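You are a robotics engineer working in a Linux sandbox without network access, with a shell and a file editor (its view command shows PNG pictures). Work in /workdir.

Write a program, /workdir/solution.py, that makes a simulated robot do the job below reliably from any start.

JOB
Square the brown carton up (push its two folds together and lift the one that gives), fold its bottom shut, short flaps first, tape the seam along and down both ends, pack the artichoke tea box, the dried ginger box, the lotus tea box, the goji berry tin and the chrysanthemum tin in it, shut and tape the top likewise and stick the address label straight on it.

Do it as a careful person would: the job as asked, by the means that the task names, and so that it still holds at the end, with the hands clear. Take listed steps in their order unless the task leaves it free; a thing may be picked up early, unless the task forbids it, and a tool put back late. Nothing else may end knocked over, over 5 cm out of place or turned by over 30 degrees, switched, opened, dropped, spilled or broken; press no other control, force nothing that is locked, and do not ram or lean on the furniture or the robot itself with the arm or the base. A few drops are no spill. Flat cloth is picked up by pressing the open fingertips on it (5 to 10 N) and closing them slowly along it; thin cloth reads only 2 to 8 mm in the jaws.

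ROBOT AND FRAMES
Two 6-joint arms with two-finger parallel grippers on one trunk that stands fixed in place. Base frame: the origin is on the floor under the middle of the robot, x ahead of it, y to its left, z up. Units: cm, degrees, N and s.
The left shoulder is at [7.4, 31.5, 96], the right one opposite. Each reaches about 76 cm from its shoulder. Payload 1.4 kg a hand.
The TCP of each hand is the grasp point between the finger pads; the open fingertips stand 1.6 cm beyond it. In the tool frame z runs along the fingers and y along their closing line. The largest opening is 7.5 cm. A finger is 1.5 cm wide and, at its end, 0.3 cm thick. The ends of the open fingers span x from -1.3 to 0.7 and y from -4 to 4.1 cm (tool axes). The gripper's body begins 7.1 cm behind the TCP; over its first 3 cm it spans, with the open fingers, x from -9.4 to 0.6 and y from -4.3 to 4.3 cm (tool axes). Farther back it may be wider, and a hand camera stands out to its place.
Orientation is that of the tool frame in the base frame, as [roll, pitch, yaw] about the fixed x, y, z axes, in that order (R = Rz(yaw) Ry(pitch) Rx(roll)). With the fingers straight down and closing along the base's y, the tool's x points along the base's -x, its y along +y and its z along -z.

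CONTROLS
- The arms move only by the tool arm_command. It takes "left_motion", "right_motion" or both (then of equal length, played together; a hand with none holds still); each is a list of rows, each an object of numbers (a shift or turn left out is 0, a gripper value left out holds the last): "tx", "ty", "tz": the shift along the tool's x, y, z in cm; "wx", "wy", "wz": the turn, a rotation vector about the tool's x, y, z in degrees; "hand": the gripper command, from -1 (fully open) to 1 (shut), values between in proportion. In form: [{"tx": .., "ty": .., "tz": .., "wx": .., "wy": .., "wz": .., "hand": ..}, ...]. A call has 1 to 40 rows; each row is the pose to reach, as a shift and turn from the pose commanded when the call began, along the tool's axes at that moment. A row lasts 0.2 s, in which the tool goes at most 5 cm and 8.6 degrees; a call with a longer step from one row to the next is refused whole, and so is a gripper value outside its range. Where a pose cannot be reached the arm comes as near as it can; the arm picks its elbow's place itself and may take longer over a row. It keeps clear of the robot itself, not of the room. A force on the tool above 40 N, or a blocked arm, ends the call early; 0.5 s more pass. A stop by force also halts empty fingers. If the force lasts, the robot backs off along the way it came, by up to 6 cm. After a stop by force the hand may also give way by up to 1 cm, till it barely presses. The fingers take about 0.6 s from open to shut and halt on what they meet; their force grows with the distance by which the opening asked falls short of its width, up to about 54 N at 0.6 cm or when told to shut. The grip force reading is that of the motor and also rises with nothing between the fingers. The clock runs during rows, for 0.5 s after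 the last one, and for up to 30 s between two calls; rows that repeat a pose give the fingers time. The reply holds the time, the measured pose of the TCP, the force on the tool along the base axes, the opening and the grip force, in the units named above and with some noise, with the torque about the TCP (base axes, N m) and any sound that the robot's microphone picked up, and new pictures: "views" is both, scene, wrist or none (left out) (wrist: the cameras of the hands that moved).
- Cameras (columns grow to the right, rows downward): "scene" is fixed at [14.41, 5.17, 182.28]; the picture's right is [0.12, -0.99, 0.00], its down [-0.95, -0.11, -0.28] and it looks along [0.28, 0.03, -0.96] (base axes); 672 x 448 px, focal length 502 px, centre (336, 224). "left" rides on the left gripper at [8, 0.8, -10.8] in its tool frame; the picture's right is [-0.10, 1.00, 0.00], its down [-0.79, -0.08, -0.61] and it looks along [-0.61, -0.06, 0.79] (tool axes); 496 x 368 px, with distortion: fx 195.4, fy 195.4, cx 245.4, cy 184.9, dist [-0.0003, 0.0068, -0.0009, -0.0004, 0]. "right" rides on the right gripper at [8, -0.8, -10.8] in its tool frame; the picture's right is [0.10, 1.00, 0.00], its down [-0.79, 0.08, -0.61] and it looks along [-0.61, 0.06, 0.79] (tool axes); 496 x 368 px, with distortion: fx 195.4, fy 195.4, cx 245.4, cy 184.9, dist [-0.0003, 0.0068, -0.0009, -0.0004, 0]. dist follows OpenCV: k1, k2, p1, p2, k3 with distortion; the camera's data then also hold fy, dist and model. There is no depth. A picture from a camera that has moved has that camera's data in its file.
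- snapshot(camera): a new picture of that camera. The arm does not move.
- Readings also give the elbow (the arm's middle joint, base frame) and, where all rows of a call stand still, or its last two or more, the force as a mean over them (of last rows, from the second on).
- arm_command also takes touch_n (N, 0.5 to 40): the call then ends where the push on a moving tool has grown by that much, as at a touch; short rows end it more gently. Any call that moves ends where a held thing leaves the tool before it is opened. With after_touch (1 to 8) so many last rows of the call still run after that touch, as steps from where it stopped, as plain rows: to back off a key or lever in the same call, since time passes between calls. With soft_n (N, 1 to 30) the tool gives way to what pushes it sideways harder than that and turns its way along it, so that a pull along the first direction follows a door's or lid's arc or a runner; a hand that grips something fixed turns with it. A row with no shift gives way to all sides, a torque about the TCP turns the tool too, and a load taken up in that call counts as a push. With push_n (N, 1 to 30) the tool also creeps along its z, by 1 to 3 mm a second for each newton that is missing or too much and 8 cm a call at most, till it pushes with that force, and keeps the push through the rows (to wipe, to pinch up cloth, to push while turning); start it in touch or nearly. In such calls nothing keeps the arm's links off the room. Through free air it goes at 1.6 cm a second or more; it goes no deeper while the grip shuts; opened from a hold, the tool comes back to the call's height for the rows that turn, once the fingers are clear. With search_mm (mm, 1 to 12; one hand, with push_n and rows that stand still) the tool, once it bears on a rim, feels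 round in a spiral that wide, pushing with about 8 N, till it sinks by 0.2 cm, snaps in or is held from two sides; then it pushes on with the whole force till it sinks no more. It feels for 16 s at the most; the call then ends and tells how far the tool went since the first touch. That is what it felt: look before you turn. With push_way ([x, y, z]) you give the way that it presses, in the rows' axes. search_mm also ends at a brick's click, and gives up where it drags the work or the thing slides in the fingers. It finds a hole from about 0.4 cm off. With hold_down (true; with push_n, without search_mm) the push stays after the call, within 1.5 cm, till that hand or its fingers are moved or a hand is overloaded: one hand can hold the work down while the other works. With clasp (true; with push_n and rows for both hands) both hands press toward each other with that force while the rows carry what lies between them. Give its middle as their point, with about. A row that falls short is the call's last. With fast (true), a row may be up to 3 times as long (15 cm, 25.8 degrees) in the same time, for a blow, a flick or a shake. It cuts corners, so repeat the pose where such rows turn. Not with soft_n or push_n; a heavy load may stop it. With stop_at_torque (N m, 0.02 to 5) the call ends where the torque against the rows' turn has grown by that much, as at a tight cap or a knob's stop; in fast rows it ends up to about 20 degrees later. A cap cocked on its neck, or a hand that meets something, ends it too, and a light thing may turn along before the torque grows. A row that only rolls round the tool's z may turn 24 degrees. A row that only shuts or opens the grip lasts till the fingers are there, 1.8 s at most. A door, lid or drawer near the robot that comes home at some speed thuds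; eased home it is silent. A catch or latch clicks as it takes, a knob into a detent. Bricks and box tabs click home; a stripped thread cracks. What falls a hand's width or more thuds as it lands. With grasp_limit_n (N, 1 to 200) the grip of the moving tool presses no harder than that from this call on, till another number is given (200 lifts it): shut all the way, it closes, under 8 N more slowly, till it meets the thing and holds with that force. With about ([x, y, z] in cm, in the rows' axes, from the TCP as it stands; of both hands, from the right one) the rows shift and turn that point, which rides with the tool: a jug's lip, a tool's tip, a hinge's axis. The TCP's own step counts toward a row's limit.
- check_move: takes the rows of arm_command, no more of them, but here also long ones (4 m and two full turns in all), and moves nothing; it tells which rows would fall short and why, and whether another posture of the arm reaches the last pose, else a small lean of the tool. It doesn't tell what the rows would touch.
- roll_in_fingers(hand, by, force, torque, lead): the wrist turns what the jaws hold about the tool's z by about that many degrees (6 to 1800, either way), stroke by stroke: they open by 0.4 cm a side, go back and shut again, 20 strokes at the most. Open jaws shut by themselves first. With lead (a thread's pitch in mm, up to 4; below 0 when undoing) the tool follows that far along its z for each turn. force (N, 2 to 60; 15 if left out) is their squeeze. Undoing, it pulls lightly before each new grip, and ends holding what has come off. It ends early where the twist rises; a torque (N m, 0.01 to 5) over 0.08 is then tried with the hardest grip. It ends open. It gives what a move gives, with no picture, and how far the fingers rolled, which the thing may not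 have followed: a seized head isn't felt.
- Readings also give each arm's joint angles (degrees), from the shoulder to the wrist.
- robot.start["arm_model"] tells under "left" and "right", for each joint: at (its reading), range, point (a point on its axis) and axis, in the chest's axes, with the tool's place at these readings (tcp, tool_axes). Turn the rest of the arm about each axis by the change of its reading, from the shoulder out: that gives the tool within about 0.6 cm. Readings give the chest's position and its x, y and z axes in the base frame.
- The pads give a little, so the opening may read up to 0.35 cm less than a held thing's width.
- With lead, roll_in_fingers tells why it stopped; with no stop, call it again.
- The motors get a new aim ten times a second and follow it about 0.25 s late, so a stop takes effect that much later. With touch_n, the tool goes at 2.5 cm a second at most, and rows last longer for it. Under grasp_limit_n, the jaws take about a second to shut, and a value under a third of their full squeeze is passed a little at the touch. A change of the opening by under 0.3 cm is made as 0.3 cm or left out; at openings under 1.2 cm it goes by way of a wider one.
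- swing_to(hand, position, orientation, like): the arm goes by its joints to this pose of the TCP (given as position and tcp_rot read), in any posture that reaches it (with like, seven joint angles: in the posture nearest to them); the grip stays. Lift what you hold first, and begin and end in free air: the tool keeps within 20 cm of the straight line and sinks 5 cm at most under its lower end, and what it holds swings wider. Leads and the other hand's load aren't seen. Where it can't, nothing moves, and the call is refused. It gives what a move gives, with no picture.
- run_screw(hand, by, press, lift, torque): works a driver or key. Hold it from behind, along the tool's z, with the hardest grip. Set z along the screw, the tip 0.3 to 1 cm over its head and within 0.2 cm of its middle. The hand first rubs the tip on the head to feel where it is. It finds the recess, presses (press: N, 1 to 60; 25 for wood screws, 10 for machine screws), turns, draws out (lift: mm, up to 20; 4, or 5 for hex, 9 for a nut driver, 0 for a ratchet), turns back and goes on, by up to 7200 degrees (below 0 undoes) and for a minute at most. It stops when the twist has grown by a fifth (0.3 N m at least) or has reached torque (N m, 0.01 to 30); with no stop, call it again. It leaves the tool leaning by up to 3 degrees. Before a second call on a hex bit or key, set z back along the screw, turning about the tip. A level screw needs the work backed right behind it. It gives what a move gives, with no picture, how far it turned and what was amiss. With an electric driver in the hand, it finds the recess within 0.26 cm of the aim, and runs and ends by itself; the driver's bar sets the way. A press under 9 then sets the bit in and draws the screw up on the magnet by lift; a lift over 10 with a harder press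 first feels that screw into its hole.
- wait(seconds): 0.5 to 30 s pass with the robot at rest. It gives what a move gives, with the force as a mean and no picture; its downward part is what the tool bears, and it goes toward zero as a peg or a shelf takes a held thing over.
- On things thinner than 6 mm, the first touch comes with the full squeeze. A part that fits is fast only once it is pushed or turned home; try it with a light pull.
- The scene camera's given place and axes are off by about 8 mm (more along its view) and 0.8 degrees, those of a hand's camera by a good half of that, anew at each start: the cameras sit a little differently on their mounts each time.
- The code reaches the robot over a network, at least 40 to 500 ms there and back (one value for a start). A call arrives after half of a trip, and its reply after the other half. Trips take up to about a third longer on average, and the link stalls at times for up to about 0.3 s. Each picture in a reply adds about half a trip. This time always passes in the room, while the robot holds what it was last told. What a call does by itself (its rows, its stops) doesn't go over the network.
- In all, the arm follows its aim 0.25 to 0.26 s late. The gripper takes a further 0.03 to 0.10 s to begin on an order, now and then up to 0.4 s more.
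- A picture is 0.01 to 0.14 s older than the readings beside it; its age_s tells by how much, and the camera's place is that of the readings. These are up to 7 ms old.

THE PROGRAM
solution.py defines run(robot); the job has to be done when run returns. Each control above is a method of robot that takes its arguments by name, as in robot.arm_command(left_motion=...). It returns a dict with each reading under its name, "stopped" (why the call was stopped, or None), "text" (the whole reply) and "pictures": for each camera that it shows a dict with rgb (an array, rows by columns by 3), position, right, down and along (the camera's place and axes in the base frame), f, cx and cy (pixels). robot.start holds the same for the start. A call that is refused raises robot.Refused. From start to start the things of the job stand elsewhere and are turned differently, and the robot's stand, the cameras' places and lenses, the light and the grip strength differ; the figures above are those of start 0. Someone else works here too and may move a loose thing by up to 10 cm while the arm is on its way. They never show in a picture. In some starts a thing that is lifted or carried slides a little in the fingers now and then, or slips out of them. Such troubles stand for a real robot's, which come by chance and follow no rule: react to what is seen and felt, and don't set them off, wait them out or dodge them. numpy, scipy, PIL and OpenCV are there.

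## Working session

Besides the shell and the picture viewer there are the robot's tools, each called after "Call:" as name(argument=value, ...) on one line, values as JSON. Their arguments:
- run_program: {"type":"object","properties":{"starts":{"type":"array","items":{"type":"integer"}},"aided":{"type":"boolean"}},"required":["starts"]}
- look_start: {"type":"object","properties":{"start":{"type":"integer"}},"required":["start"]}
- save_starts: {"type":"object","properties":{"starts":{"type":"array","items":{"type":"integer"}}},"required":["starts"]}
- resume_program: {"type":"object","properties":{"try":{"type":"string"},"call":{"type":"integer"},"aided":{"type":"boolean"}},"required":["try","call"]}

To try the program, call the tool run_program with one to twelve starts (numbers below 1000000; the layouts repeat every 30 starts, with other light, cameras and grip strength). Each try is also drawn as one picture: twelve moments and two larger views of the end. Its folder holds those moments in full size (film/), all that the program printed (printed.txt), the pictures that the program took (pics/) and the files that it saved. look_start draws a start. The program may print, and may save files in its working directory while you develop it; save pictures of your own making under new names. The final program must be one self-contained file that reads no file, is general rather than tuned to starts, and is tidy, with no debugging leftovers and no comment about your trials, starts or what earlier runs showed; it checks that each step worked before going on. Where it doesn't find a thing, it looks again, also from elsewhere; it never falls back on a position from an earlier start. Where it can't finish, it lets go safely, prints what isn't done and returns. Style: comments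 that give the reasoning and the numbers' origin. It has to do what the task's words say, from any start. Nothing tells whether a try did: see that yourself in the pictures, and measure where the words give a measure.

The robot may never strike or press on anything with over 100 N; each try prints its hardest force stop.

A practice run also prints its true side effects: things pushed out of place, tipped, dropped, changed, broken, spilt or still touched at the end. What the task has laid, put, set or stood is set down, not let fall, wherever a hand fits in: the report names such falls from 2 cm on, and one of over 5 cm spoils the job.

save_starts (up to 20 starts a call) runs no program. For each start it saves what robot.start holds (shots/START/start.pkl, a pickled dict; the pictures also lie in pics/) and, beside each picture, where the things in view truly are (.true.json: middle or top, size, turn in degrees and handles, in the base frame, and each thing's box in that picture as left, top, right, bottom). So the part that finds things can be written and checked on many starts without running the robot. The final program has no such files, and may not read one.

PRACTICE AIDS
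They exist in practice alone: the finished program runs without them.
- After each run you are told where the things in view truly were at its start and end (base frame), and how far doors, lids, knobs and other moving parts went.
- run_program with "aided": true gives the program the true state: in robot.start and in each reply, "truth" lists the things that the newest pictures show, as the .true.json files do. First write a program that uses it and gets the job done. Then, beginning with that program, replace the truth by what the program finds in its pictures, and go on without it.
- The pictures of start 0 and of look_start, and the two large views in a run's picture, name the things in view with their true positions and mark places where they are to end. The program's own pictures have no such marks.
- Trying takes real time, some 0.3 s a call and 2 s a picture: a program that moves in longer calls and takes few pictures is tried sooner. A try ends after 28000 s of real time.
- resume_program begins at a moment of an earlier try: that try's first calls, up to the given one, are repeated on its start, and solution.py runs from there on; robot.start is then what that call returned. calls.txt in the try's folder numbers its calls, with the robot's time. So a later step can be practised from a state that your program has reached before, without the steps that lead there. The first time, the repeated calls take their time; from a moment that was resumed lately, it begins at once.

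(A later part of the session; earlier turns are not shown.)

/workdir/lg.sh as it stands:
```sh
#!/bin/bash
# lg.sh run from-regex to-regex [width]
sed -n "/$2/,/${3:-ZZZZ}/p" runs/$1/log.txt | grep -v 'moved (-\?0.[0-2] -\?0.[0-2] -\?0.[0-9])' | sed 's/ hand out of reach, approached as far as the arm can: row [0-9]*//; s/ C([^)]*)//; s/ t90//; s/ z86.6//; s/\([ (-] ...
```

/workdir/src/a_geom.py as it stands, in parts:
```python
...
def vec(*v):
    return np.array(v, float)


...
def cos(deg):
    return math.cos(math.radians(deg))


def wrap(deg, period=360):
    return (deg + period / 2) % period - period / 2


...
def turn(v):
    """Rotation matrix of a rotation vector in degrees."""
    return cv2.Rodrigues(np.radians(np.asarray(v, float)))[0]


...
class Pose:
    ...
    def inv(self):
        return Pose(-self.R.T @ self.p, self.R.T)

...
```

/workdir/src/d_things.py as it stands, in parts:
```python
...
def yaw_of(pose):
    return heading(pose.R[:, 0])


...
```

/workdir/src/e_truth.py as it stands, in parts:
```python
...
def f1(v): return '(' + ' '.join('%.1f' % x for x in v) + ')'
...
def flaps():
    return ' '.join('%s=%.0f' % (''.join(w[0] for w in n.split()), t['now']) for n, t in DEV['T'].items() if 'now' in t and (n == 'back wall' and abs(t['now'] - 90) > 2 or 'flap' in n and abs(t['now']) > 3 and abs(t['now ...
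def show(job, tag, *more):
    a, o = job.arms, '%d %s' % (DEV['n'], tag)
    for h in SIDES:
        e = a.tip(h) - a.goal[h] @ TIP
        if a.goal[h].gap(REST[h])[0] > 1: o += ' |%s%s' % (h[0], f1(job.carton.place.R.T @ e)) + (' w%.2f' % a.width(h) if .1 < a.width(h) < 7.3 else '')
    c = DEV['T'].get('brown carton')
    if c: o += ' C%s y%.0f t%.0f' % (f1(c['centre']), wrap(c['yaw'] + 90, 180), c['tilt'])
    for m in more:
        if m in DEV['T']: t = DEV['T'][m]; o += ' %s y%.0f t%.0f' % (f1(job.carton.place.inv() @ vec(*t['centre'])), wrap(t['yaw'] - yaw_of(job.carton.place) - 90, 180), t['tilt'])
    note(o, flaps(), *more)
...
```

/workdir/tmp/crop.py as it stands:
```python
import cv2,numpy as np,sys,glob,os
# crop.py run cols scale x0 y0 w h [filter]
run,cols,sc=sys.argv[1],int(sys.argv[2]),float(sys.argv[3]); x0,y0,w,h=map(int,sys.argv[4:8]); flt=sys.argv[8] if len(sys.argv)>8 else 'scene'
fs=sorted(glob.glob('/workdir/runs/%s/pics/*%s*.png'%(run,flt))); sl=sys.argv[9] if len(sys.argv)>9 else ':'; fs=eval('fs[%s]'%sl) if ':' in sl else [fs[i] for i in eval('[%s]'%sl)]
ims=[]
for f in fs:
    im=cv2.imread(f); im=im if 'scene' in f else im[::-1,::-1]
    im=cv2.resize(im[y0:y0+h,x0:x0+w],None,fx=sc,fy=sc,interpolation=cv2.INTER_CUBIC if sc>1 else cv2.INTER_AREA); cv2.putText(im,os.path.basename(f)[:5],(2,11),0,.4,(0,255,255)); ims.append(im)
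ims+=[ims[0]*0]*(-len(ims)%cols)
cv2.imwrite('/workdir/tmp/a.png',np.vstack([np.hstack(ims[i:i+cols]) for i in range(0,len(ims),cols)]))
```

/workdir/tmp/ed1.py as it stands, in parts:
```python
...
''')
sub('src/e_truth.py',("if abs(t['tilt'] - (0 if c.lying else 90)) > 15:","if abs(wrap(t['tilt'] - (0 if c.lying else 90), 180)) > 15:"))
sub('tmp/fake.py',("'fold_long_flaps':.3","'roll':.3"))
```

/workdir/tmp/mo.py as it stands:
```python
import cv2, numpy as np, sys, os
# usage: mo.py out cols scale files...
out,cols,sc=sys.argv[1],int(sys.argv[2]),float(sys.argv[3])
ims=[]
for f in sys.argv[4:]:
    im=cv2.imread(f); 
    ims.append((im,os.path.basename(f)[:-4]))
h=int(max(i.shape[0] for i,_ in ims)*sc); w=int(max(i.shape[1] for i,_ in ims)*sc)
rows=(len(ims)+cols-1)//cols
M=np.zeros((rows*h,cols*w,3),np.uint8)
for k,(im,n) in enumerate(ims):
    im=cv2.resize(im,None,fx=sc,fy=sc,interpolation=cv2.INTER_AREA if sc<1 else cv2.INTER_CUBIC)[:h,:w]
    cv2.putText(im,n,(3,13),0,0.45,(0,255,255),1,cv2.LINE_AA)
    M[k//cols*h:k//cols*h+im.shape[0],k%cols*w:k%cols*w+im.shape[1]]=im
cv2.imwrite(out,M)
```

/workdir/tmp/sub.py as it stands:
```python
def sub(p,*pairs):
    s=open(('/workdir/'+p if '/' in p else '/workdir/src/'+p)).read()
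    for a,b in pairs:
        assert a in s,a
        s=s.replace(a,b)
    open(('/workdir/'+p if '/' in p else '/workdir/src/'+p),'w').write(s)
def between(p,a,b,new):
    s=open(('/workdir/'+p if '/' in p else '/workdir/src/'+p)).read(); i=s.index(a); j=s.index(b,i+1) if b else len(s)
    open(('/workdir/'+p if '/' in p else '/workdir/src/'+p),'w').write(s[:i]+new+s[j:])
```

Call:
run_program(starts=[7,17,2,18,21,24,1], aided=true)

```text
start 7: the program ran to its end; ended at 202 s after 146 calls; force stops 0; side effects: hp box right bottom is still touched; hp box front bottom is still touched; hp box left bottom is still touched; hp box back bottom is still touched; picture: runs/027_start7/film.png
truly, at the start (base frame, cm): brown carton middle [31.1, 0.5, 74.2], turned -84.0 degrees; artichoke tea box middle [55.0, 31.5, 76.8], turned -90.0 degrees; brown carton inside top [26.6, 0.0, 81.8], turned -84.0 degrees; dried ginger box middle [47.6, 31.5, 76.8], turned -90.0 degrees; lotus tea box middle [40.2, 31.5, 76.8], turned -90.0 degrees; goji berry tin middle [52.8, 20.7, 76.8], turned -90.0 degrees; chrysanthemum tin middle [42.8, 20.7, 76.8], turned -90.0 degrees; address label middle [41.8, -35.3, 81.5], turned -66.0 degrees; brown carton front bottom flap middle [22.2, -0.5, 74.2], turned to 0.0 degrees (shut 90.0, open 0.0); brown carton left wall middle [30.7, 4.0, 74.8], turned to 2.0 degrees (shut 90.0, open 0.0); brown carton left bottom flap middle [22.3, 3.1, 74.8], turned to 0.0 degrees (shut 90.0, open 0.0); brown carton back wall middle [32.6, -14.4, 75.1], turned to 178.0 degrees (shut 90.0, open 0.0); brown carton back bottom flap middle [23.8, -15.4, 75.1], turned to 0.0 degrees (shut 90.0, open 0.0); brown carton front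 top flap middle [39.9, 1.4, 74.2], turned to 0.0 degrees (shut 90.0, open 0.0); brown carton left top flap middle [39.2, 4.9, 74.8], turned to 0.0 degrees (shut 90.0, open 0.0); brown carton back top flap middle [41.5, -13.5, 75.1], turned to 0.0 degrees (shut 90.0, open 0.0)
truly, at the end (base frame, cm): brown carton middle [37.8, 7.2, 86.6], turned -119.0 degrees; artichoke tea box middle [55.1, 31.8, 76.8], turned -91.0 degrees; brown carton inside top [44.5, 3.5, 91.1], turned -119.0 degrees; dried ginger box middle [47.7, 32.0, 76.8], turned -91.0 degrees; lotus tea box middle [40.3, 32.1, 76.8], turned -91.0 degrees; goji berry tin middle [52.6, 21.1, 76.8], turned -91.0 degrees; chrysanthemum tin middle [42.7, 21.3, 76.8], turned -91.0 degrees; address label middle [41.8, -35.3, 81.5], turned -66.0 degrees; brown carton right bottom flap middle [40.9, -3.3, 91.0], turned to 94.9 degrees (shut 90.0, open 0.0); brown carton back wall middle [51.0, -0.7, 86.6], turned to 92.0 degrees (shut 90.0, open 0.0); brown carton back bottom flap middle [51.5, -1.0, 95.5], turned to -8.3 degrees (shut 90.0, open 0.0); brown carton front bottom flap middle [40.3, 5.8, 94.3], turned to 47.9 degrees (shut 90.0, open 0.0); brown carton left bottom flap middle [48.0, 9.9, 90.3], turned to 106.0 degrees (shut 90.0, open 0.0); brown carton right wall middle [39.0, -6.6, 86.6], turned to 88.0 degrees (shut 90.0, open 0.0); brown carton left wall middle [49.9, 13.0, 86.6], turned to 88.0 degrees (shut 90.0, open 0.0); brown carton back top flap middle [50.8, -0.6, 77.8], turned to 3.0 degrees (shut 90.0, open 0.0)
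truly, parts that move: brown carton front bottom flap turns from 90 (shut) to 0 (open) degrees: 0 at the start, -0.4 to 56.3 on the way, 47.9 at the end; brown carton left wall turns from 90 (shut) to 0 (open) degrees: 2 at the start, 2 to 119.4 on the way, 88 at the end; brown carton left bottom flap turns from 90 (shut) to 0 (open) degrees: 0 at the start, -0.6 to 135.6 on the way, 106 at the end; brown carton back wall turns from 90 (shut) to 0 (open) degrees: 178 at the start, 45 to 178 on the way, 92 at the end; brown carton back bottom flap turns from 90 (shut) to 0 (open) degrees: 0 at the start, -19.2 to 0 on the way, -8.3 at the end; brown carton front top flap turns from 90 (shut) to 0 (open) degrees: 0 at the start, 0 to 0.5 on the way, 0.4 at the end; brown carton left top flap turns from 90 (shut) to 0 (open) degrees: 0 at the start, 0 to 3.4 on the way, 1.5 at the end; brown carton back top flap turns from 90 (shut) to 0 (open) degrees: 0 at the start, -2.4 to 3 on the way, 3 at the end

start 17: the program ran to its end; ended at 96 s after 67 calls; force stops 0; side effects: hp box right bottom is still touched; picture: runs/027_start17/film.png
truly, at the start (base frame, cm): brown carton middle [41.7, -3.0, 74.2], turned -88.0 degrees; artichoke tea box middle [60.0, 26.5, 76.8], turned -90.0 degrees; brown carton inside top [37.3, -3.2, 81.8], turned -88.0 degrees; dried ginger box middle [52.6, 26.5, 76.8], turned -90.0 degrees; lotus tea box middle [45.2, 26.5, 76.8], turned -90.0 degrees; goji berry tin middle [57.8, 15.7, 76.8], turned -90.0 degrees; chrysanthemum tin middle [47.8, 15.7, 76.8], turned -90.0 degrees; address label middle [45.3, -36.8, 81.5], turned -85.0 degrees; label feeder middle [47.9, -36.6, 77.7], turned -85.0 degrees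; brown carton right bottom flap middle [34.0, -21.9, 74.4], turned to -0.0 degrees (shut 90.0, open 0.0); brown carton back bottom flap middle [33.5, -18.4, 75.1], turned to 0.0 degrees (shut 90.0, open 0.0); brown carton right wall middle [42.5, -21.6, 74.4], turned to 2.0 degrees (shut 90.0, open 0.0); water cooler cool paddle middle [59.3, 54.5, 80.1], turned to -0.0 degrees (shut 0.0, open 22.0); water cooler cold paddle middle [59.3, 65.5, 80.1], turned to -0.0 degrees (shut 0.0, open 22.0); brown carton back wall middle [42.3, -18.0, 75.1], turned to 178.0 degrees (shut 90.0, open 0.0); red tape gun middle [34.3, 25.3, 76.9], turned -90.0 degrees
truly, at the end (base frame, cm): brown carton middle [36.2, 5.2, 86.8], turned -120.0 degrees; artichoke tea box middle [60.0, 26.5, 76.8], turned -90.0 degrees; brown carton inside top [42.8, 1.3, 91.3], turned -120.0 degrees; dried ginger box middle [52.6, 26.5, 76.8], turned -90.0 degrees; lotus tea box middle [45.2, 26.5, 76.8], turned -90.0 degrees; goji berry tin middle [57.8, 15.7, 76.8], turned -90.0 degrees; chrysanthemum tin middle [47.8, 15.7, 76.8], turned -90.0 degrees; address label middle [45.3, -36.8, 81.5], turned -85.0 degrees; brown carton right bottom flap middle [36.9, -8.9, 95.1], turned to 4.0 degrees (shut 90.0, open 0.0); brown carton front bottom flap middle [36.1, 5.1, 95.7], turned to 0.2 degrees (shut 90.0, open 0.0); brown carton right wall middle [36.8, -9.0, 86.6], turned to 83.7 degrees (shut 90.0, open 0.0); brown carton back bottom flap middle [49.0, -4.2, 95.7], turned to -7.8 degrees (shut 90.0, open 0.0); brown carton back wall middle [48.6, -3.8, 86.8], turned to 96.3 degrees (shut 90.0, open 0.0); brown carton left bottom flap middle [47.9, 10.3, 95.5], turned to 0.0 degrees (shut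 90.0, open 0.0); brown carton right top flap middle [36.9, -8.8, 78.1], turned to 0.0 degrees (shut 90.0, open 0.0); brown carton left wall middle [48.0, 10.4, 87.1], turned to 83.7 degrees (shut 90.0, open 0.0)
truly, parts that move: brown carton right bottom flap turns from 90 (shut) to 0 (open) degrees: -0 at the start, -0.1 to 4 on the way, 4 at the end; brown carton back bottom flap turns from 90 (shut) to 0 (open) degrees: 0 at the start, -21.2 to 0 on the way, -7.8 at the end; brown carton right wall turns from 90 (shut) to 0 (open) degrees: 2 at the start, 2 to 135 on the way, 83.7 at the end; water cooler cool paddle turns from 0 (shut) to 22 (open) degrees: -0 at the start, -0 to -0 on the way, -0 at the end; water cooler cold paddle turns from 0 (shut) to 22 (open) degrees: -0 at the start, -0 to -0 on the way, -0 at the end; brown carton back wall turns from 90 (shut) to 0 (open) degrees: 178 at the start, 45 to 178 on the way, 96.3 at the end; brown carton back top flap turns from 90 (shut) to 0 (open) degrees: 0 at the start, 0 to 1.4 on the way, 1.4 at the end; brown carton left wall turns from 90 (shut) to 0 (open) degrees: 2 at the start, 2 to 112 on the way, 83.7 at the end

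start 2: the program ran to its end; ended at 168 s after 107 calls; force stops 0; side effects: hp box front bottom is still touched; picture: runs/027_start2/film.png
truly, at the start (base frame, cm): brown carton middle [41.8, 1.0, 74.2], turned -90.0 degrees; artichoke tea box middle [49.6, 37.0, 76.8], turned -5.0 degrees; brown carton inside top [37.3, 1.0, 81.8], turned -90.0 degrees; dried ginger box middle [49.0, 29.6, 76.8], turned -5.0 degrees; lotus tea box middle [48.4, 22.2, 76.8], turned -5.0 degrees; goji berry tin middle [60.2, 33.9, 76.8], turned -5.0 degrees; chrysanthemum tin middle [59.4, 23.9, 76.8], turned -5.0 degrees; address label middle [52.7, -31.5, 81.5], turned -90.0 degrees; brown carton back bottom flap middle [32.9, -14.0, 75.1], turned to 0.0 degrees (shut 90.0, open 0.0); brown carton front bottom flap middle [32.9, 1.0, 74.2], turned to 0.0 degrees (shut 90.0, open 0.0); brown carton back wall middle [41.8, -14.0, 75.1], turned to 178.0 degrees (shut 90.0, open 0.0); brown carton left bottom flap middle [33.3, 4.5, 74.8], turned to 0.0 degrees (shut 90.0, open 0.0); brown carton left wall middle [41.8, 4.5, 74.8], turned to 2.0 degrees (shut 90.0, open 0.0); brown carton back top flap middle [50.7, -14.0, 75.1], turned to 0.0 degrees (shut 90.0, open 0.0); brown carton front top flap middle [50.7, 1.0, 74.2], turned to 0.0 degrees (shut 90.0, open 0.0); brown carton left top flap middle [50.3, 4.5, 74.8], turned to 0.0 degrees (shut 90.0, open 0.0)
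truly, at the end (base frame, cm): brown carton middle [47.5, 9.0, 86.6], turned -98.0 degrees; artichoke tea box middle [50.0, 38.2, 76.8], turned -6.0 degrees; brown carton inside top [55.1, 7.9, 91.1], turned -98.0 degrees; dried ginger box middle [49.2, 30.9, 76.8], turned -6.0 degrees; lotus tea box middle [48.8, 24.7, 76.8], turned -6.0 degrees; goji berry tin middle [60.5, 34.9, 76.8], turned -6.0 degrees; chrysanthemum tin middle [59.4, 24.9, 76.8], turned -6.0 degrees; address label middle [52.7, -31.5, 81.5], turned -90.0 degrees; brown carton front bottom flap middle [48.2, 8.9, 95.4], turned to 11.6 degrees (shut 90.0, open 0.0); brown carton right bottom flap middle [53.7, -3.3, 94.6], turned to 31.2 degrees (shut 90.0, open 0.0); brown carton left bottom flap middle [56.4, 17.6, 95.1], turned to -8.8 degrees (shut 90.0, open 0.0); brown carton back bottom flap middle [62.1, 2.8, 95.5], turned to -8.5 degrees (shut 90.0, open 0.0); brown carton left wall middle [56.2, 17.0, 86.6], turned to 74.4 degrees (shut 90.0, open 0.0); brown carton right wall middle [52.9, -5.1, 86.6], turned to 74.4 degrees (shut 90.0, open 0.0); brown carton back wall middle [61.6, 2.9, 86.6], turned to 105.6 degrees (shut 90.0, open 0.0); brown carton front top flap middle [47.9, 9.0, 77.8], turned to 5.5 degrees (shut 90.0, open 0.0)
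truly, parts that move: brown carton back bottom flap turns from 90 (shut) to 0 (open) degrees: 0 at the start, -23.3 to 1 on the way, -8.5 at the end; brown carton front bottom flap turns from 90 (shut) to 0 (open) degrees: 0 at the start, -0.3 to 21.4 on the way, 11.6 at the end; brown carton back wall turns from 90 (shut) to 0 (open) degrees: 178 at the start, 45 to 178 on the way, 105.6 at the end; brown carton left bottom flap turns from 90 (shut) to 0 (open) degrees: 0 at the start, -28.8 to 39.4 on the way, -8.8 at the end; brown carton left wall turns from 90 (shut) to 0 (open) degrees: 2 at the start, 2 to 122 on the way, 74.4 at the end; brown carton back top flap turns from 90 (shut) to 0 (open) degrees: 0 at the start, 0 to 12.2 on the way, 12.2 at the end; brown carton front top flap turns from 90 (shut) to 0 (open) degrees: 0 at the start, -1.6 to 5.5 on the way, 5.5 at the end; brown carton left top flap turns from 90 (shut) to 0 (open) degrees: 0 at the start, 0 to 2.2 on the way, 2.2 at the end

start 18: the program ran to its end; ended at 159 s after 104 calls; force stops 0; side effects: hp box front bottom is still touched; picture: runs/027_start18/film.png
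truly, at the start (base frame, cm): brown carton middle [48.4, -0.9, 74.2], turned -85.0 degrees; artichoke tea box middle [70.0, 31.5, 76.8], turned -90.0 degrees; brown carton inside top [44.0, -1.3, 81.8], turned -85.0 degrees; dried ginger box middle [62.6, 31.5, 76.8], turned -90.0 degrees; lotus tea box middle [55.2, 31.5, 76.8], turned -90.0 degrees; goji berry tin middle [67.8, 20.7, 76.8], turned -90.0 degrees; chrysanthemum tin middle [57.8, 20.7, 76.8], turned -90.0 degrees; address label middle [56.6, -35.2, 81.5], turned -116.0 degrees; brown carton right bottom flap middle [41.6, -20.1, 74.4], turned to -0.0 degrees (shut 90.0, open 0.0); brown carton back bottom flap middle [40.9, -16.6, 75.1], turned to 0.0 degrees (shut 90.0, open 0.0); label feeder middle [58.9, -36.3, 77.7], turned -116.0 degrees; red tape gun middle [44.3, 29.0, 76.9], turned -90.0 degrees; brown carton back wall middle [49.8, -15.9, 75.1], turned to 178.0 degrees (shut 90.0, open 0.0); water cooler cool paddle middle [69.4, 59.5, 80.1], turned to -0.0 degrees (shut 0.0, open 22.0)
truly, at the end (base frame, cm): brown carton middle [34.0, 6.4, 86.2], turned -110.0 degrees; artichoke tea box middle [70.0, 31.5, 76.8], turned -90.0 degrees; brown carton inside top [40.6, 3.9, 91.6], turned -110.0 degrees; dried ginger box middle [62.6, 31.5, 76.8], turned -90.0 degrees; lotus tea box middle [55.2, 31.5, 76.8], turned -90.0 degrees; goji berry tin middle [67.8, 20.7, 76.8], turned -90.0 degrees; chrysanthemum tin middle [57.8, 20.7, 76.8], turned -90.0 degrees; address label middle [56.6, -35.2, 81.5], turned -116.0 degrees; brown carton front bottom flap middle [36.9, 5.3, 91.7], turned to 90.3 degrees (shut 90.0, open 0.0); brown carton left bottom flap middle [42.9, 10.6, 91.8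], turned to 90.0 degrees (shut 90.0, open 0.0); brown carton right bottom flap middle [38.1, -3.3, 91.8], turned to 90.0 degrees (shut 90.0, open 0.0); brown carton back bottom flap middle [47.5, 0.8, 97.0], turned to -8.4 degrees (shut 90.0, open 0.0); brown carton back wall middle [48.1, 0.6, 88.2], turned to 92.2 degrees (shut 90.0, open 0.0); brown carton left wall middle [44.9, 14.0, 87.2], turned to 87.8 degrees (shut 90.0, open 0.0); brown carton right wall middle [37.2, -7.0, 87.2], turned to 87.8 degrees (shut 90.0, open 0.0); brown carton back top flap middle [49.1, 0.2, 79.4], turned to 1.0 degrees (shut 90.0, open 0.0)
truly, parts that move: brown carton right bottom flap turns from 90 (shut) to 0 (open) degrees: -0 at the start, -0 to 144.5 on the way, 90 at the end; brown carton back bottom flap turns from 90 (shut) to 0 (open) degrees: 0 at the start, -20.8 to 1.3 on the way, -8.4 at the end; brown carton back wall turns from 90 (shut) to 0 (open) degrees: 178 at the start, 45 to 178 on the way, 92.2 at the end; water cooler cool paddle turns from 0 (shut) to 22 (open) degrees: -0 at the start, -0 to -0 on the way, -0 at the end; brown carton left wall turns from 90 (shut) to 0 (open) degrees: 2 at the start, 2 to 103.5 on the way, 87.8 at the end; brown carton left top flap turns from 90 (shut) to 0 (open) degrees: 0 at the start, 0 to 0.1 on the way, 0.1 at the end; brown carton back top flap turns from 90 (shut) to 0 (open) degrees: 0 at the start, -0.1 to 2.7 on the way, 1 at the end; brown carton left bottom flap turns from 90 (shut) to 0 (open) degrees: 0 at the start, -1.1 to 121.5 on the way, 90 at the end

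start 21: the program ran to its end; ended at 144 s after 101 calls; force stops 0; side effects: hp box front bottom is still touched; picture: runs/027_start21/film.png
truly, at the start (base frame, cm): brown carton middle [36.4, 4.1, 74.2], turned -84.0 degrees; artichoke tea box middle [55.0, 36.5, 76.8], turned -90.0 degrees; brown carton inside top [32.0, 3.7, 81.8], turned -84.0 degrees; dried ginger box middle [47.6, 36.5, 76.8], turned -90.0 degrees; lotus tea box middle [40.2, 36.5, 76.8], turned -90.0 degrees; goji berry tin middle [52.8, 25.7, 76.8], turned -90.0 degrees; chrysanthemum tin middle [42.8, 25.7, 76.8], turned -90.0 degrees; address label middle [44.5, -27.7, 81.5], turned -93.0 degrees; brown carton front bottom flap middle [27.6, 3.2, 74.2], turned to 0.0 degrees (shut 90.0, open 0.0); brown carton left bottom flap middle [27.6, 6.8, 74.8], turned to 0.0 degrees (shut 90.0, open 0.0); brown carton back bottom flap middle [29.1, -11.7, 75.1], turned to 0.0 degrees (shut 90.0, open 0.0); brown carton left wall middle [36.1, 7.6, 74.8], turned to 2.0 degrees (shut 90.0, open 0.0); brown carton back wall middle [37.9, -10.8, 75.1], turned to 178.0 degrees (shut 90.0, open 0.0); brown carton left top flap middle [44.5, 8.4, 74.8], turned to 0.0 degrees (shut 90.0, open 0.0); brown carton front top flap middle [45.3, 5.0, 74.2], turned to 0.0 degrees (shut 90.0, open 0.0); brown carton back top flap middle [46.7, -9.9, 75.1], turned to 0.0 degrees (shut 90.0, open 0.0)
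truly, at the end (base frame, cm): brown carton middle [34.6, 12.5, 86.3], turned -125.0 degrees; artichoke tea box middle [55.0, 36.5, 76.8], turned -90.0 degrees; dried ginger box middle [47.6, 36.5, 76.8], turned -90.0 degrees; lotus tea box middle [40.2, 36.5, 76.8], turned -90.0 degrees; goji berry tin middle [52.8, 25.7, 76.8], turned -90.0 degrees; chrysanthemum tin middle [42.8, 25.9, 76.8], turned -91.0 degrees; address label middle [44.5, -27.7, 81.5], turned -93.0 degrees; brown carton left bottom flap middle [43.8, 14.7, 92.7], turned to 88.1 degrees (shut 90.0, open 0.0); brown carton front bottom flap middle [34.3, 12.7, 95.0], turned to 24.5 degrees (shut 90.0, open 0.0); brown carton back wall middle [46.6, 3.4, 89.7], turned to 92.6 degrees (shut 90.0, open 0.0); brown carton right bottom flap middle [35.5, 2.4, 93.4], turned to 78.0 degrees (shut 90.0, open 0.0); brown carton left wall middle [47.0, 17.1, 88.0], turned to 87.4 degrees (shut 90.0, open 0.0); brown carton back bottom flap middle [45.5, 4.1, 98.5], turned to -10.2 degrees (shut 90.0, open 0.0); brown carton right wall middle [34.2, -1.3, 88.0], turned to 87.4 degrees (shut 90.0, open 0.0); brown carton front top flap middle [36.4, 11.2, 77.7], turned to 2.2 degrees (shut 90.0, open 0.0); brown carton back top flap middle [48.2, 2.2, 81.1], turned to 0.0 degrees (shut 90.0, open 0.0)
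truly, parts that move: brown carton front bottom flap turns from 90 (shut) to 0 (open) degrees: 0 at the start, 0 to 55.8 on the way, 24.5 at the end; brown carton left bottom flap turns from 90 (shut) to 0 (open) degrees: 0 at the start, -0.5 to 119.9 on the way, 88.1 at the end; brown carton back bottom flap turns from 90 (shut) to 0 (open) degrees: 0 at the start, -23 to 0 on the way, -10.2 at the end; brown carton left wall turns from 90 (shut) to 0 (open) degrees: 2 at the start, 2 to 117.3 on the way, 87.4 at the end; brown carton back wall turns from 90 (shut) to 0 (open) degrees: 178 at the start, 45 to 178 on the way, 92.6 at the end; brown carton left top flap turns from 90 (shut) to 0 (open) degrees: 0 at the start, 0 to 2.3 on the way, 1.4 at the end; brown carton front top flap turns from 90 (shut) to 0 (open) degrees: 0 at the start, 0 to 4.7 on the way, 2.2 at the end; brown carton back top flap turns from 90 (shut) to 0 (open) degrees: 0 at the start, -2.3 to 1.6 on the way, 0 at the end

start 24: the program ran to its end; ended at 153 s after 101 calls; force stops 0; side effects: hp box left bottom is still touched; hp box front bottom is still touched; picture: runs/027_start24/film.png
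truly, at the start (base frame, cm): artichoke tea box middle [64.9, 40.9, 76.8], turned -90.0 degrees; brown carton inside top [36.6, 0.9, 81.8], turned -94.0 degrees; dried ginger box middle [57.5, 40.9, 76.8], turned -90.0 degrees; lotus tea box middle [50.1, 40.9, 76.8], turned -90.0 degrees; goji berry tin middle [62.7, 30.1, 76.8], turned -90.0 degrees; chrysanthemum tin middle [52.7, 30.1, 76.8], turned -90.0 degrees; address label middle [54.9, -32.1, 81.5], turned -94.0 degrees; brown carton right bottom flap middle [31.3, -17.3, 74.4], turned to -0.0 degrees (shut 90.0, open 0.0); brown carton right wall middle [39.8, -17.8, 74.4], turned to 2.0 degrees (shut 90.0, open 0.0); brown carton back bottom flap middle [31.2, -13.7, 75.1], turned to 0.0 degrees (shut 90.0, open 0.0); brown carton back wall middle [40.0, -14.3, 75.1], turned to 178.0 degrees (shut 90.0, open 0.0); label feeder middle [57.5, -32.2, 77.7], turned -94.0 degrees; brown carton back top flap middle [48.9, -14.9, 75.1], turned to 0.0 degrees (shut 90.0, open 0.0); red tape gun middle [39.3, 29.0, 76.9], turned -90.0 degrees; water cooler cool paddle middle [64.4, 59.5, 80.1], turned to -0.0 degrees (shut 0.0, open 22.0); water cooler cold paddle middle [64.4, 70.5, 80.1], turned to -0.0 degrees (shut 0.0, open 22.0)
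truly, at the end (base frame, cm): brown carton middle [35.1, 9.1, 86.4], turned -119.0 degrees; artichoke tea box middle [64.9, 40.9, 76.8], turned -90.0 degrees; dried ginger box middle [57.5, 40.9, 76.8], turned -90.0 degrees; lotus tea box middle [50.1, 40.9, 76.8], turned -90.0 degrees; goji berry tin middle [62.7, 30.1, 76.8], turned -90.0 degrees; chrysanthemum tin middle [52.7, 30.1, 76.8], turned -90.0 degrees; address label middle [54.9, -32.1, 81.5], turned -94.0 degrees; brown carton left bottom flap middle [44.1, 12.1, 92.6], turned to 88.2 degrees (shut 90.0, open 0.0); brown carton back wall middle [47.9, 1.2, 89.4], turned to 92.6 degrees (shut 90.0, open 0.0); brown carton front bottom flap middle [35.0, 9.1, 95.0], turned to 25.3 degrees (shut 90.0, open 0.0); brown carton right bottom flap middle [37.0, -0.9, 93.3], turned to 78.4 degrees (shut 90.0, open 0.0); brown carton left wall middle [46.9, 14.9, 87.9], turned to 87.4 degrees (shut 90.0, open 0.0); brown carton back bottom flap middle [46.8, 1.8, 98.2], turned to -7.0 degrees (shut 90.0, open 0.0); brown carton right wall middle [36.0, -4.6, 87.9], turned to 87.4 degrees (shut 90.0, open 0.0); brown carton back top flap middle [49.4, 0.3, 80.7], turned to 0.1 degrees (shut 90.0, open 0.0); brown carton right top flap middle [37.5, -5.4, 79.6], turned to -0.0 degrees (shut 90.0, open 0.0)
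truly, parts that move: brown carton right bottom flap turns from 90 (shut) to 0 (open) degrees: -0 at the start, -0.2 to 141.5 on the way, 78.4 at the end; brown carton right wall turns from 90 (shut) to 0 (open) degrees: 2 at the start, 2 to 135 on the way, 87.4 at the end; brown carton back bottom flap turns from 90 (shut) to 0 (open) degrees: 0 at the start, -19.2 to 0 on the way, -7 at the end; brown carton back wall turns from 90 (shut) to 0 (open) degrees: 178 at the start, 45 to 178 on the way, 92.6 at the end; brown carton back top flap turns from 90 (shut) to 0 (open) degrees: 0 at the start, -2.9 to 1.7 on the way, 0.1 at the end; water cooler cool paddle turns from 0 (shut) to 22 (open) degrees: -0 at the start, -0 to -0 on the way, -0 at the end; water cooler cold paddle turns from 0 (shut) to 22 (open) degrees: -0 at the start, -0 to -0 on the way, -0 at the end; brown carton left bottom flap turns from 90 (shut) to 0 (open) degrees: 0 at the start, -0.8 to 127.9 on the way, 88.2 at the end

start 1: the program ran to its end; ended at 144 s after 96 calls; force stops 0; side effects: hp box right bottom is still touched; hp box front bottom is still touched; hp box back bottom is still touched; picture: runs/027_start1/film.png
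truly, at the start (base frame, cm): brown carton middle [36.8, 4.4, 74.2], turned -75.0 degrees; artichoke tea box middle [60.1, 35.8, 76.8], turned -89.0 degrees; brown carton inside top [32.5, 3.2, 81.8], turned -75.0 degrees; dried ginger box middle [52.7, 35.7, 76.8], turned -89.0 degrees; lotus tea box middle [45.3, 35.5, 76.8], turned -89.0 degrees; goji berry tin middle [58.2, 25.0, 76.8], turned -89.0 degrees; chrysanthemum tin middle [48.2, 24.8, 76.8], turned -89.0 degrees; address label middle [47.1, -29.7, 81.5], turned -127.0 degrees; label feeder middle [49.2, -31.3, 77.7], turned -127.0 degrees; brown carton right bottom flap middle [33.5, -15.7, 74.4], turned to -0.0 degrees (shut 90.0, open 0.0); red tape gun middle [34.3, 34.0, 76.9], turned -90.0 degrees; brown carton back bottom flap middle [32.2, -12.4, 75.1], turned to 0.0 degrees (shut 90.0, open 0.0); brown carton right wall middle [41.7, -13.5, 74.4], turned to 2.0 degrees (shut 90.0, open 0.0); brown carton back wall middle [40.8, -10.1, 75.1], turned to 178.0 degrees (shut 90.0, open 0.0); brown carton back top flap middle [49.3, -7.7, 75.1], turned to 0.0 degrees (shut 90.0, open 0.0)
truly, at the end (base frame, cm): brown carton middle [38.5, 6.0, 86.6], turned -122.0 degrees; artichoke tea box middle [60.1, 35.8, 76.8], turned -89.0 degrees; brown carton inside top [44.9, 1.9, 91.1], turned -122.0 degrees; dried ginger box middle [52.7, 35.7, 76.8], turned -89.0 degrees; lotus tea box middle [45.3, 35.5, 76.8], turned -89.0 degrees; goji berry tin middle [58.2, 25.0, 76.8], turned -89.0 degrees; address label middle [47.1, -29.7, 81.5], turned -127.0 degrees; brown carton right bottom flap middle [40.9, -4.7, 91.5], turned to 87.4 degrees (shut 90.0, open 0.0); brown carton back bottom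 flap middle [51.6, -3.1, 95.5], turned to -9.5 degrees (shut 90.0, open 0.0); brown carton back wall middle [51.1, -2.8, 86.6], turned to 92.6 degrees (shut 90.0, open 0.0); brown carton front bottom flap middle [41.5, 4.1, 93.1], turned to 69.1 degrees (shut 90.0, open 0.0); brown carton right wall middle [38.8, -7.8, 86.6], turned to 87.4 degrees (shut 90.0, open 0.0); brown carton left bottom flap middle [48.6, 7.9, 91.4], turned to 89.1 degrees (shut 90.0, open 0.0); brown carton back top flap middle [51.0, -2.8, 77.8], turned to 1.2 degrees (shut 90.0, open 0.0); brown carton left wall middle [50.8, 11.0, 86.6], turned to 87.4 degrees (shut 90.0, open 0.0); brown carton right top flap middle [38.8, -7.8, 78.2], turned to -0.0 degrees (shut 90.0, open 0.0)
truly, parts that move: brown carton right bottom flap turns from 90 (shut) to 0 (open) degrees: -0 at the start, -1.1 to 135.5 on the way, 87.4 at the end; brown carton back bottom flap turns from 90 (shut) to 0 (open) degrees: 0 at the start, -19.2 to 0.1 on the way, -9.5 at the end; brown carton right wall turns from 90 (shut) to 0 (open) degrees: 2 at the start, 2 to 135 on the way, 87.4 at the end; brown carton back wall turns from 90 (shut) to 0 (open) degrees: 178 at the start, 45 to 178 on the way, 92.6 at the end; brown carton back top flap turns from 90 (shut) to 0 (open) degrees: 0 at the start, -0.2 to 2.3 on the way, 1.2 at the end; brown carton left wall turns from 90 (shut) to 0 (open) degrees: 2 at the start, 2 to 121.7 on the way, 87.4 at the end; brown carton left top flap turns from 90 (shut) to 0 (open) degrees: 0 at the start, 0 to 2.2 on the way, 1.2 at the end; brown carton front top flap turns from 90 (shut) to 0 (open) degrees: 0 at the start, 0 to 0.8 on the way, 0.4 at the end
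```

```bash
cd /workdir; for s in 21 18 1; do echo "#### $s"; ./lg.sh 027_start$s "== 3" | cut -c1-140; done; for s in 17 2 24 7; do echo "#### $s"; ./lg.sh 027_start$s "== 3" | tail -13| cut -c1-140; done
```

```text
#### 21
== 3 folding the bottom shut: call 50, clock 73, cpu 2.4
56 pinched |l(-.1 .0 .2) w0.24 y-39 bbf=-7 bw=93
57 rolled right |l(-.2 .0 -.1) w0.24 y-40 bbf=-7 rbf=39
65  see (43.9 4.1 -40.0) moved (-.5 .1 1.0) bbf=-7 rbf=17
67 pinched |l(-.2 .0 .2) w0.24 y-39 bbf=-7 rbf=17
68 rolled left |l(.0 -.1 .4) w0.24 y-39 lbf=39 bbf=-7 rbf=17
76  see (44.2 3.8 -40.0) moved (.4 -.1 .0) lbf=17 bbf=-7 rbf=17
78 short45 |l(-.4 0 -.2) |r(0 -.1 -.1) y-39 lbf=43 bbf=-7 bw=93 rbf=41 (3.8 4.0)
79 short85 |l(-.4 -.2 -.4) |r(.1 .2 .5) y-39 lbf=88 bbf=-7 bw=93 rbf=78 (3.3 4.5)
80 short126 |l(-.4 -.3 .2) |r(-.1 -.1 .3) y-39 lbf=120 bbf=-7 bw=93 rbf=126 (3.7 4.8)
85  see (44.0 3.7 -39.0) moved (-.1 -.2 1.0) lbf=62 bbf=-7 bw=93 rbf=65
88 pinched |l(.0 -.1 1.5) |r(.2 .1 .2) w0.24 y-40 bbf=-7 rbf=79
89 rolled near |l(.6 -.1 1.1) |r(-.1 .3 .4) w0.24 y-38 t92 fbf=56 lbf=92 bbf=-7 rbf=86
91 unrolled |l(.6 0 1.0) |r(.7 -1.3 -2.1) y-35 fbf=26 bbf=-10 bw=93 rbf=85
93 near90 |l(.6 0 1.0) |r(-.8 -3.4 -3.9) y-35 fbf=26 bbf=-10 bw=93 rbf=85 6.5
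97 near held |l(1.7 .3 3.1) |r(.0 -.1 -.1) w3.94 y-35 fbf=29 lbf=88 bbf=-10 bw=93 ftf=4 rbf=79
TROUBLE the far flap is not between the fingers
#### 18
== 3 folding the bottom shut: call 50, clock 79, cpu 2.4
56 pinched |l(0 -.1 .2) w0.25 y-37 bbf=-5
57 rolled right |l(.3 .0 .2) w0.25 y-37 rbf=38 bbf=-5 bw=94
65  see (44.1 1.1 -36.0) moved (-.4 -1.0 5.0) rbf=17 bbf=-5 bw=93
67 pinched |l(0 .0 .3) w0.25 y-29 rbf=17 bbf=-5 bw=93
68 rolled left |l(-.2 -.4 .5) w0.25 y-29 t89 rbf=17 bbf=-5 bw=94 lbf=38
76  see (45.0 -.1 -28.0) moved (1.4 -.5 8.0) rbf=17 bbf=-5 bw=94 lbf=16
78 short45 |l(-.1 .3 -.1) |r(-.1 -.2 0) y-28 rbf=42 bbf=-5 bw=94 lbf=40 (4.2 4.2)
79 short85 |l(.9 2.4 1.0) |r(0 -.2 .8) y-28 rbf=74 bbf=-7 bw=94 lbf=54 (5.7 5.2)
80 short85 |l(.8 2.4 .6) |r(0 -.2 .6) y-28 rbf=77 bbf=-8 bw=94 lbf=58 (6.8 6.0)
81 short85 |l(.8 2.4 .5) |r(-.1 -.2 .5) y-28 rbf=78 bbf=-8 bw=94 lbf=60 (7.7 6.7)
82 short126 |l(.9 1.6 .7) |r(-.5 -1.3 -1.0) y-28 rbf=144 bbf=-8 bw=92 lbf=122 (7.2 4.7)
87  see (44.6 -.6 -28.0) moved (-.1 -.6 .0) rbf=75 bbf=-8 bw=92 lbf=63
90 pinched |l(.0 0 1.2) |r(.1 -.1 .3) w0.25 y-29 rbf=78 bbf=-8 bw=92 lbf=86
91 rolled near |l(.7 .2 .7) |r(-.5 .5 .6) w0.25 y-25 rbf=86 bbf=-11 bw=92 fbf=55
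93 unrolled |l(.5 .2 .5) |r(-.2 .0 .1) w3.17 y-22 rbf=85 bbf=-8 lbf=88 fbf=42
95 near90 |l(.4 .4 .4) |r(-.5 .4 1.7) w3.17 y-19 rbf=87 bbf=-13 bw=93 fbf=69 6.5
96 near90 |l(.2 .4 .3) |r(-.7 -1.4 -1.6) w3.15 y-20 bbf=-11 bw=93 fbf=80 9.5
100 near held |l(-1.2 0 -1.7) |r(0 -.2 .1) w3.96 y-20 t82 bbf=-8 bw=92
TROUBLE the far flap is not between the fingers
#### 1
== 3 folding the bottom shut: call 50, clock 78, cpu 2.5
56 pinched |l(-.2 -.2 .2) w0.26 y-38 bbf=-4
57 rolled right |l(-.1 .0 .4) w0.26 y-38 rbf=38 bbf=-4
67 pinched |l(-.1 0 .1) w0.26 y-38 rbf=16 bbf=-4
68 rolled left |l(.0 -.2 -.1) w0.26 y-38 rbf=16 bbf=-4 lbf=40
78 short45 |l(-.1 .1 -.2) |r(0 -.4 .0) y-38 rbf=40 bbf=-4 lbf=44 (3.9 4.4)
79 short85 |l(-.1 .1 -.1) |r(0 -.1 .2) y-38 rbf=84 bbf=-4 lbf=85 (3.8 4.6)
80 short126 |l(-.1 .1 .1) |r(-.1 -.3 .0) y-38 rbf=136 bbf=-4 lbf=122 (3.9 4.4)
88 pinched |l(.0 -.1 1.6) |r(0 .1 .2) w0.26 y-38 rbf=80 bbf=-4 lbf=84
89 rolled near |l(.8 -.1 1.2) |r(-.5 .2 .6) w0.29 y-36 t91 rbf=86 bbf=-10 bw=93 fbf=54
91 unrolled |l(.7 -.1 1.1) |r(-.2 .0 .4) w3.20 y-35 rbf=86 bbf=-7 lbf=88 fbf=42
93 near90 |l(.7 0 1.0) |r(-1.3 .7 2.2) w3.23 y-32 rbf=87 bbf=-9 bw=93 fbf=64 6.5
94 near90 |l(.7 0 1.0) |r(-1.3 .5 1.8) w3.26 y-32 rbf=87 bbf=-9 bw=93 fbf=66 10.1
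95 near90 |l(.7 -.1 1.0) |r(-1.2 .5 1.6) w3.30 y-32 rbf=87 bbf=-10 bw=93 fbf=69 11.0
TROUBLE the near flap does not go down
#### 17
== 3 folding the bottom shut: call 60, clock 86, cpu 2.6
TROUBLE the right flap is not between the fingers
#### 2
79 short85 |l(.1 .0 1.4) |r(.7 -1.5 .8) y-24 bbf=-6 bw=96 lbf=9 rbf=41 (3.8 4.4)
80 short85 |l(.0 -.1 1.3) |r(.7 -1.7 .3) y-24 bbf=-6 bw=96 lbf=6 rbf=45 (5.4 4.9)
81 short85 |l(.0 0 1.2) |r(.7 -1.7 .2) y-24 bbf=-6 bw=96 lbf=6 rbf=48 (6.9 5.3)
82 short126 |l(.7 4.7 2.9) |r(.9 -.4 3.0) y-24 bbf=-6 bw=96 lbf=-29 rbf=58 (6.4 8.2)
83 short126 |l(.7 4.6 2.8) |r(.9 -.5 2.8) y-24 bbf=-6 bw=96 lbf=-29 rbf=58 (5.8 10.0)
84 short126 |l(.7 4.6 2.9) |r(.9 -.6 2.8) y-24 bbf=-6 bw=96 lbf=-29 rbf=58 (5.3 10.0)
91  see (52.7 5.7 -24.0) moved (2.6 2.3 7.0) bbf=-6 bw=94 lbf=-7 rbf=31
94 pinched |l(-.7 -.2 1.6) |r(.1 0 .2) w0.26 y-24 t89 bbf=-6 bw=94 lbf=-7 btf=5 rbf=31
95 rolled near |l(-.4 -.2 1.0) |r(2.1 2.0 4.1) w0.66 y-15 t97 bbf=-18 fbf=21 bw=118 lbf=-13 btf=12 rbf=37
97 unrolled |l(-.5 -.2 .6) |r(.7 -1.0 -2.0) w3.17 y-8 bbf=-9 fbf=8 bw=106 lbf=-9 btf=12 rbf=31
99 near90 |l(-.5 -.1 .6) |r(-1.4 -2.6 -3.9) w3.17 y-8 bbf=-8 fbf=8 bw=106 lbf=-9 btf=12 rbf=31 6.5
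103 near held |l(2.8 -.2 5.6) |r(-.1 0 .1) w3.96 y-8 bbf=-8 fbf=12 bw=106 lbf=-9 btf=12 ftf=5 rbf=31
TROUBLE the far flap is not between the fingers
#### 24
65  see (45.0 1.4 -37.0) moved (.2 .3 2.0) rbf=17 bbf=-4
67 pinched |l(.1 .1 .2) w0.25 y-36 rbf=17 bbf=-4
68 rolled left |l(0 -.3 .2) w0.25 y-36 rbf=17 bbf=-4 lbf=39
76  see (45.2 1.0 -35.0) moved (.4 -.2 2.0) rbf=17 bbf=-4 lbf=17
78 short45 |l(-.2 .3 -.1) |r(.1 -.2 .1) y-35 rbf=42 bbf=-4 lbf=42 (4.1 4.3)
79 short85 |l(-.2 .1 -.1) |r(.1 -.1 .4) y-35 rbf=87 bbf=-4 lbf=88 (4.0 4.8)
80 short126 |l(-.3 .3 .1) |r(-.1 -.3 -.2) y-35 rbf=142 bbf=-4 lbf=128 (3.8 4.4)
88 pinched |l(.1 -.1 1.6) |r(-.1 0 .2) w0.25 y-34 rbf=82 bbf=-4 bw=92
89 rolled near |l(1.2 .2 1.1) |r(-1.3 -.2 .7) w0.25 y-33 t93 rbf=93 bbf=-12 bw=93 lbf=100 fbf=56
91 unrolled |l(.9 .1 .9) |r(.6 -1.3 -1.9) y-25 bbf=-7 bw=93 lbf=92 fbf=27
93 near90 |l(.9 .1 .9) |r(-1.1 -3.1 -3.7) y-25 bbf=-7 bw=93 lbf=92 fbf=27 6.5
97 near held |l(-2.9 -.3 -3.7) |r(.0 -.1 .0) w3.95 y-29 t79 rbf=78 bbf=-7 bw=93 lbf=88 fbf=25
TROUBLE the far flap is not between the fingers
#### 7
117 pinched |l(-.1 .1 .3) w0.26 y-32 bbf=-4 rbf=18
118 rolled left |l(-.1 -.2 .8) w0.26 y-33 t91 lbf=38 bw=92 bbf=-4 rbf=18
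126  see (43.8 3.0 -32.0) moved (.3 .1 1.0) lbf=17 bw=92 bbf=-4 rbf=18
128 short45 |l(.0 .3 .0) |r(0 -.3 -.2) y-32 lbf=41 bw=93 bbf=-4 rbf=42 (4.3 4.1)
129 short85 |l(-.1 .1 -.1) |r(0 -.2 .1) y-32 lbf=93 bw=93 bbf=-4 rbf=88 (4.2 4.3)
130 short126 |l(-.1 .5 .2) |r(-.1 -.2 .1) y-32 lbf=136 bw=93 bbf=-4 rbf=136 (4.0 4.3)
138 pinched |l(0 -.2 1.8) |r(-.1 -.1 .0) w0.29 y-31 lbf=99 bw=93 bbf=-4 rbf=84
139 rolled near |l(1.2 .2 .8) |r(-1.2 -.2 .3) w0.27 y-30 t92 fbf=56 lbf=110 bbf=-16 rbf=98
141 unrolled |l(1.0 .1 .7) |r(-.3 0 .2) w3.18 y-29 fbf=45 lbf=106 bbf=-8 rbf=95
143 near90 |l(1.0 .2 .7) |r(-2.5 .8 2.8) w3.22 y-29 fbf=48 lbf=106 bbf=-8 rbf=95 6.5
144 near90 |l(1.0 .2 .7) |r(-2.6 .7 2.3) w3.22 y-29 fbf=48 lbf=106 bbf=-8 rbf=95 10.9
145 near90 |l(1.0 .2 .7) |r(-2.6 .7 2.2) w3.22 y-29 fbf=48 lbf=106 bbf=-8 rbf=95 11.0
TROUBLE the near flap does not go down
```

```bash
cd /workdir; python3 - <<'E'
import sys; sys.path.insert(0,'tmp')
from sub import *
sub('e_truth.py',("if c: o += ' C%s y%.0f t%.0f' % (f1(c['centre']), wrap(c['yaw'] + 90, 180), c['tilt'])",
"""if c:
        k = job.carton; yaw = wrap(c['yaw'] + 90 - yaw_of(k.place), 180); second = k.flaps['lower', 'near'] > 45
        p = vec(*c['centre']) + k.place.R @ turn(yaw * Z) @ ((0 if k.lying else (-1 if second else 1) * 7.675) * X - 7.5 * cos(k.shear) * Y)
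        o += ' D%s t%.0f' % (f1([*(k.place.inv() @ p)[:2], yaw]), c['tilt'])"""))
E
grep -E "^(8[5-9]|9[0-3]) " runs/027_start21/log.txt | grep -o "^[0-9]* [a-z0-9]*\|C([^)]*) y[-0-9]*" | paste -s; grep -E "^(8[5-9]|9[0-3]) " runs/027_start24/log.txt | grep -o "^[0-9]* [a-z0-9]*\|C([^)]*) y[-0-9]*" | paste -s; ./lg.sh 027_start17 "== 1" | tail -12 | cut -c1-150;  ./lg.sh 027_start2 "== 2" short45 | cut -c1-150; ls runs/027_start21/pics | grep png | tail -9 | paste -s; python3 tmp/crop.py 027_start21 4 1.3 220 130 240 230 scene -4:; cp tmp/a.png tmp/b.png;  python3 tmp/crop.py 027_start24 4 1.3 220 130 240 230 scene -5:-1; python3 tmp/mo.py tmp/a.png 1 1 tmp/b.png tmp/a.png
```

```text
85 	88 pinched	C(38.6 9.4 86.6) y-40	89 rolled	C(38.3 9.8 87.1) y-38	91 unrolled	C(38.6 9.3 86.6) y-35	93 near90	C(38.5 9.3 86.6) y-35
85 	88 pinched	C(39.6 5.8 86.6) y-34	89 rolled	C(38.9 7.0 88.0) y-33	91 unrolled	C(40.0 5.1 86.6) y-25	93 near90	C(40.0 5.1 86.6) y-25
place (46.1 -8.6 -12.4) ease 2.1
37 shift |l(-.4 -1.1 -.1) |r(-1.0 .5 -.4) w1.41 y-17 t1 bw=77
41 over |r(-.5 -1.5 .2) w1.41 y-18 t0 bw=45
46  see (45.4 -9.5 -18.0) moved (-.5 -1.0 -5.6) z74.2 t0 
== 2 standing it bottom up: call 46, clock 64, cpu 1.5
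place (43.0 1.2 -39.3) ease .7
53 pinch |r(.4 .1 1.1) w0.43 y-22 t4 bbf=-21 bw=93
54 hang |r(.1 -.1 -.2) w0.34 y-42 t75 bbf=-13
55 down |r(-.8 .5 .8) w0.35 y-38 t93 
60  see (41.4 1.3 -38.0) moved (-1.3 -.9 1.3) z86.8 bbf=-8
== 3 folding the bottom shut: call 60, clock 86, cpu 2.6
TROUBLE the right flap is not between the fingers
== 2 standing it bottom up: call 36, clock 57, cpu 1.3
place (44.5 1.9 -41.4) ease 1.3
43 pinch |r(.4 -.4 .6) w0.26 y-27 t4 bbf=-23 bw=94
44 hang |r(.1 -.2 -.4) w0.26 y-44 t74 bbf=-13 bw=94
45 down |r(-.9 .3 .8) w0.26 y-43 bw=93
50  see (44.6 3.0 -43.0) moved (-.7 .9 -1.6) bbf=-6 bw=93
== 3 folding the bottom shut: call 50, clock 80, cpu 2.4
56 pinched |l(-.1 -.2 .3) w0.26 y-42 bbf=-6
57 rolled right |l(.1 -.1 .3) w0.26 y-40 bbf=-6 rbf=40
65  see (46.0 4.5 -39.0) moved (.0 2.1 4.0) bbf=-6 rbf=18
67 pinched |l(-.1 .0 .4) w0.26 y-38 bbf=-6 rbf=18
68 rolled left |l(.2 -.2 .9) w0.26 y-38 t91 bbf=-6 bw=94 lbf=39 rbf=18
76  see (49.2 5.0 -31.0) moved (2.2 2.4 8.0) z87.4 t94 bbf=-6 bw=92 rbf=18
   >> 77 stopped in row 9 (left hand): the held thing left the tool; the commanded pose is now the measured one
78 short45 |l(-1.0 -1.5 -1.6) |r(-.2 .4 -.5) y-26 bbf=-6 bw=94 lbf=13 rbf=18 (2.0 3.2)
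088_left.png	089_right.png	097_scene.png	098_left.png	099_right.png	105_scene.png	107_scene.png	114_scene.png	117_scene.png
```

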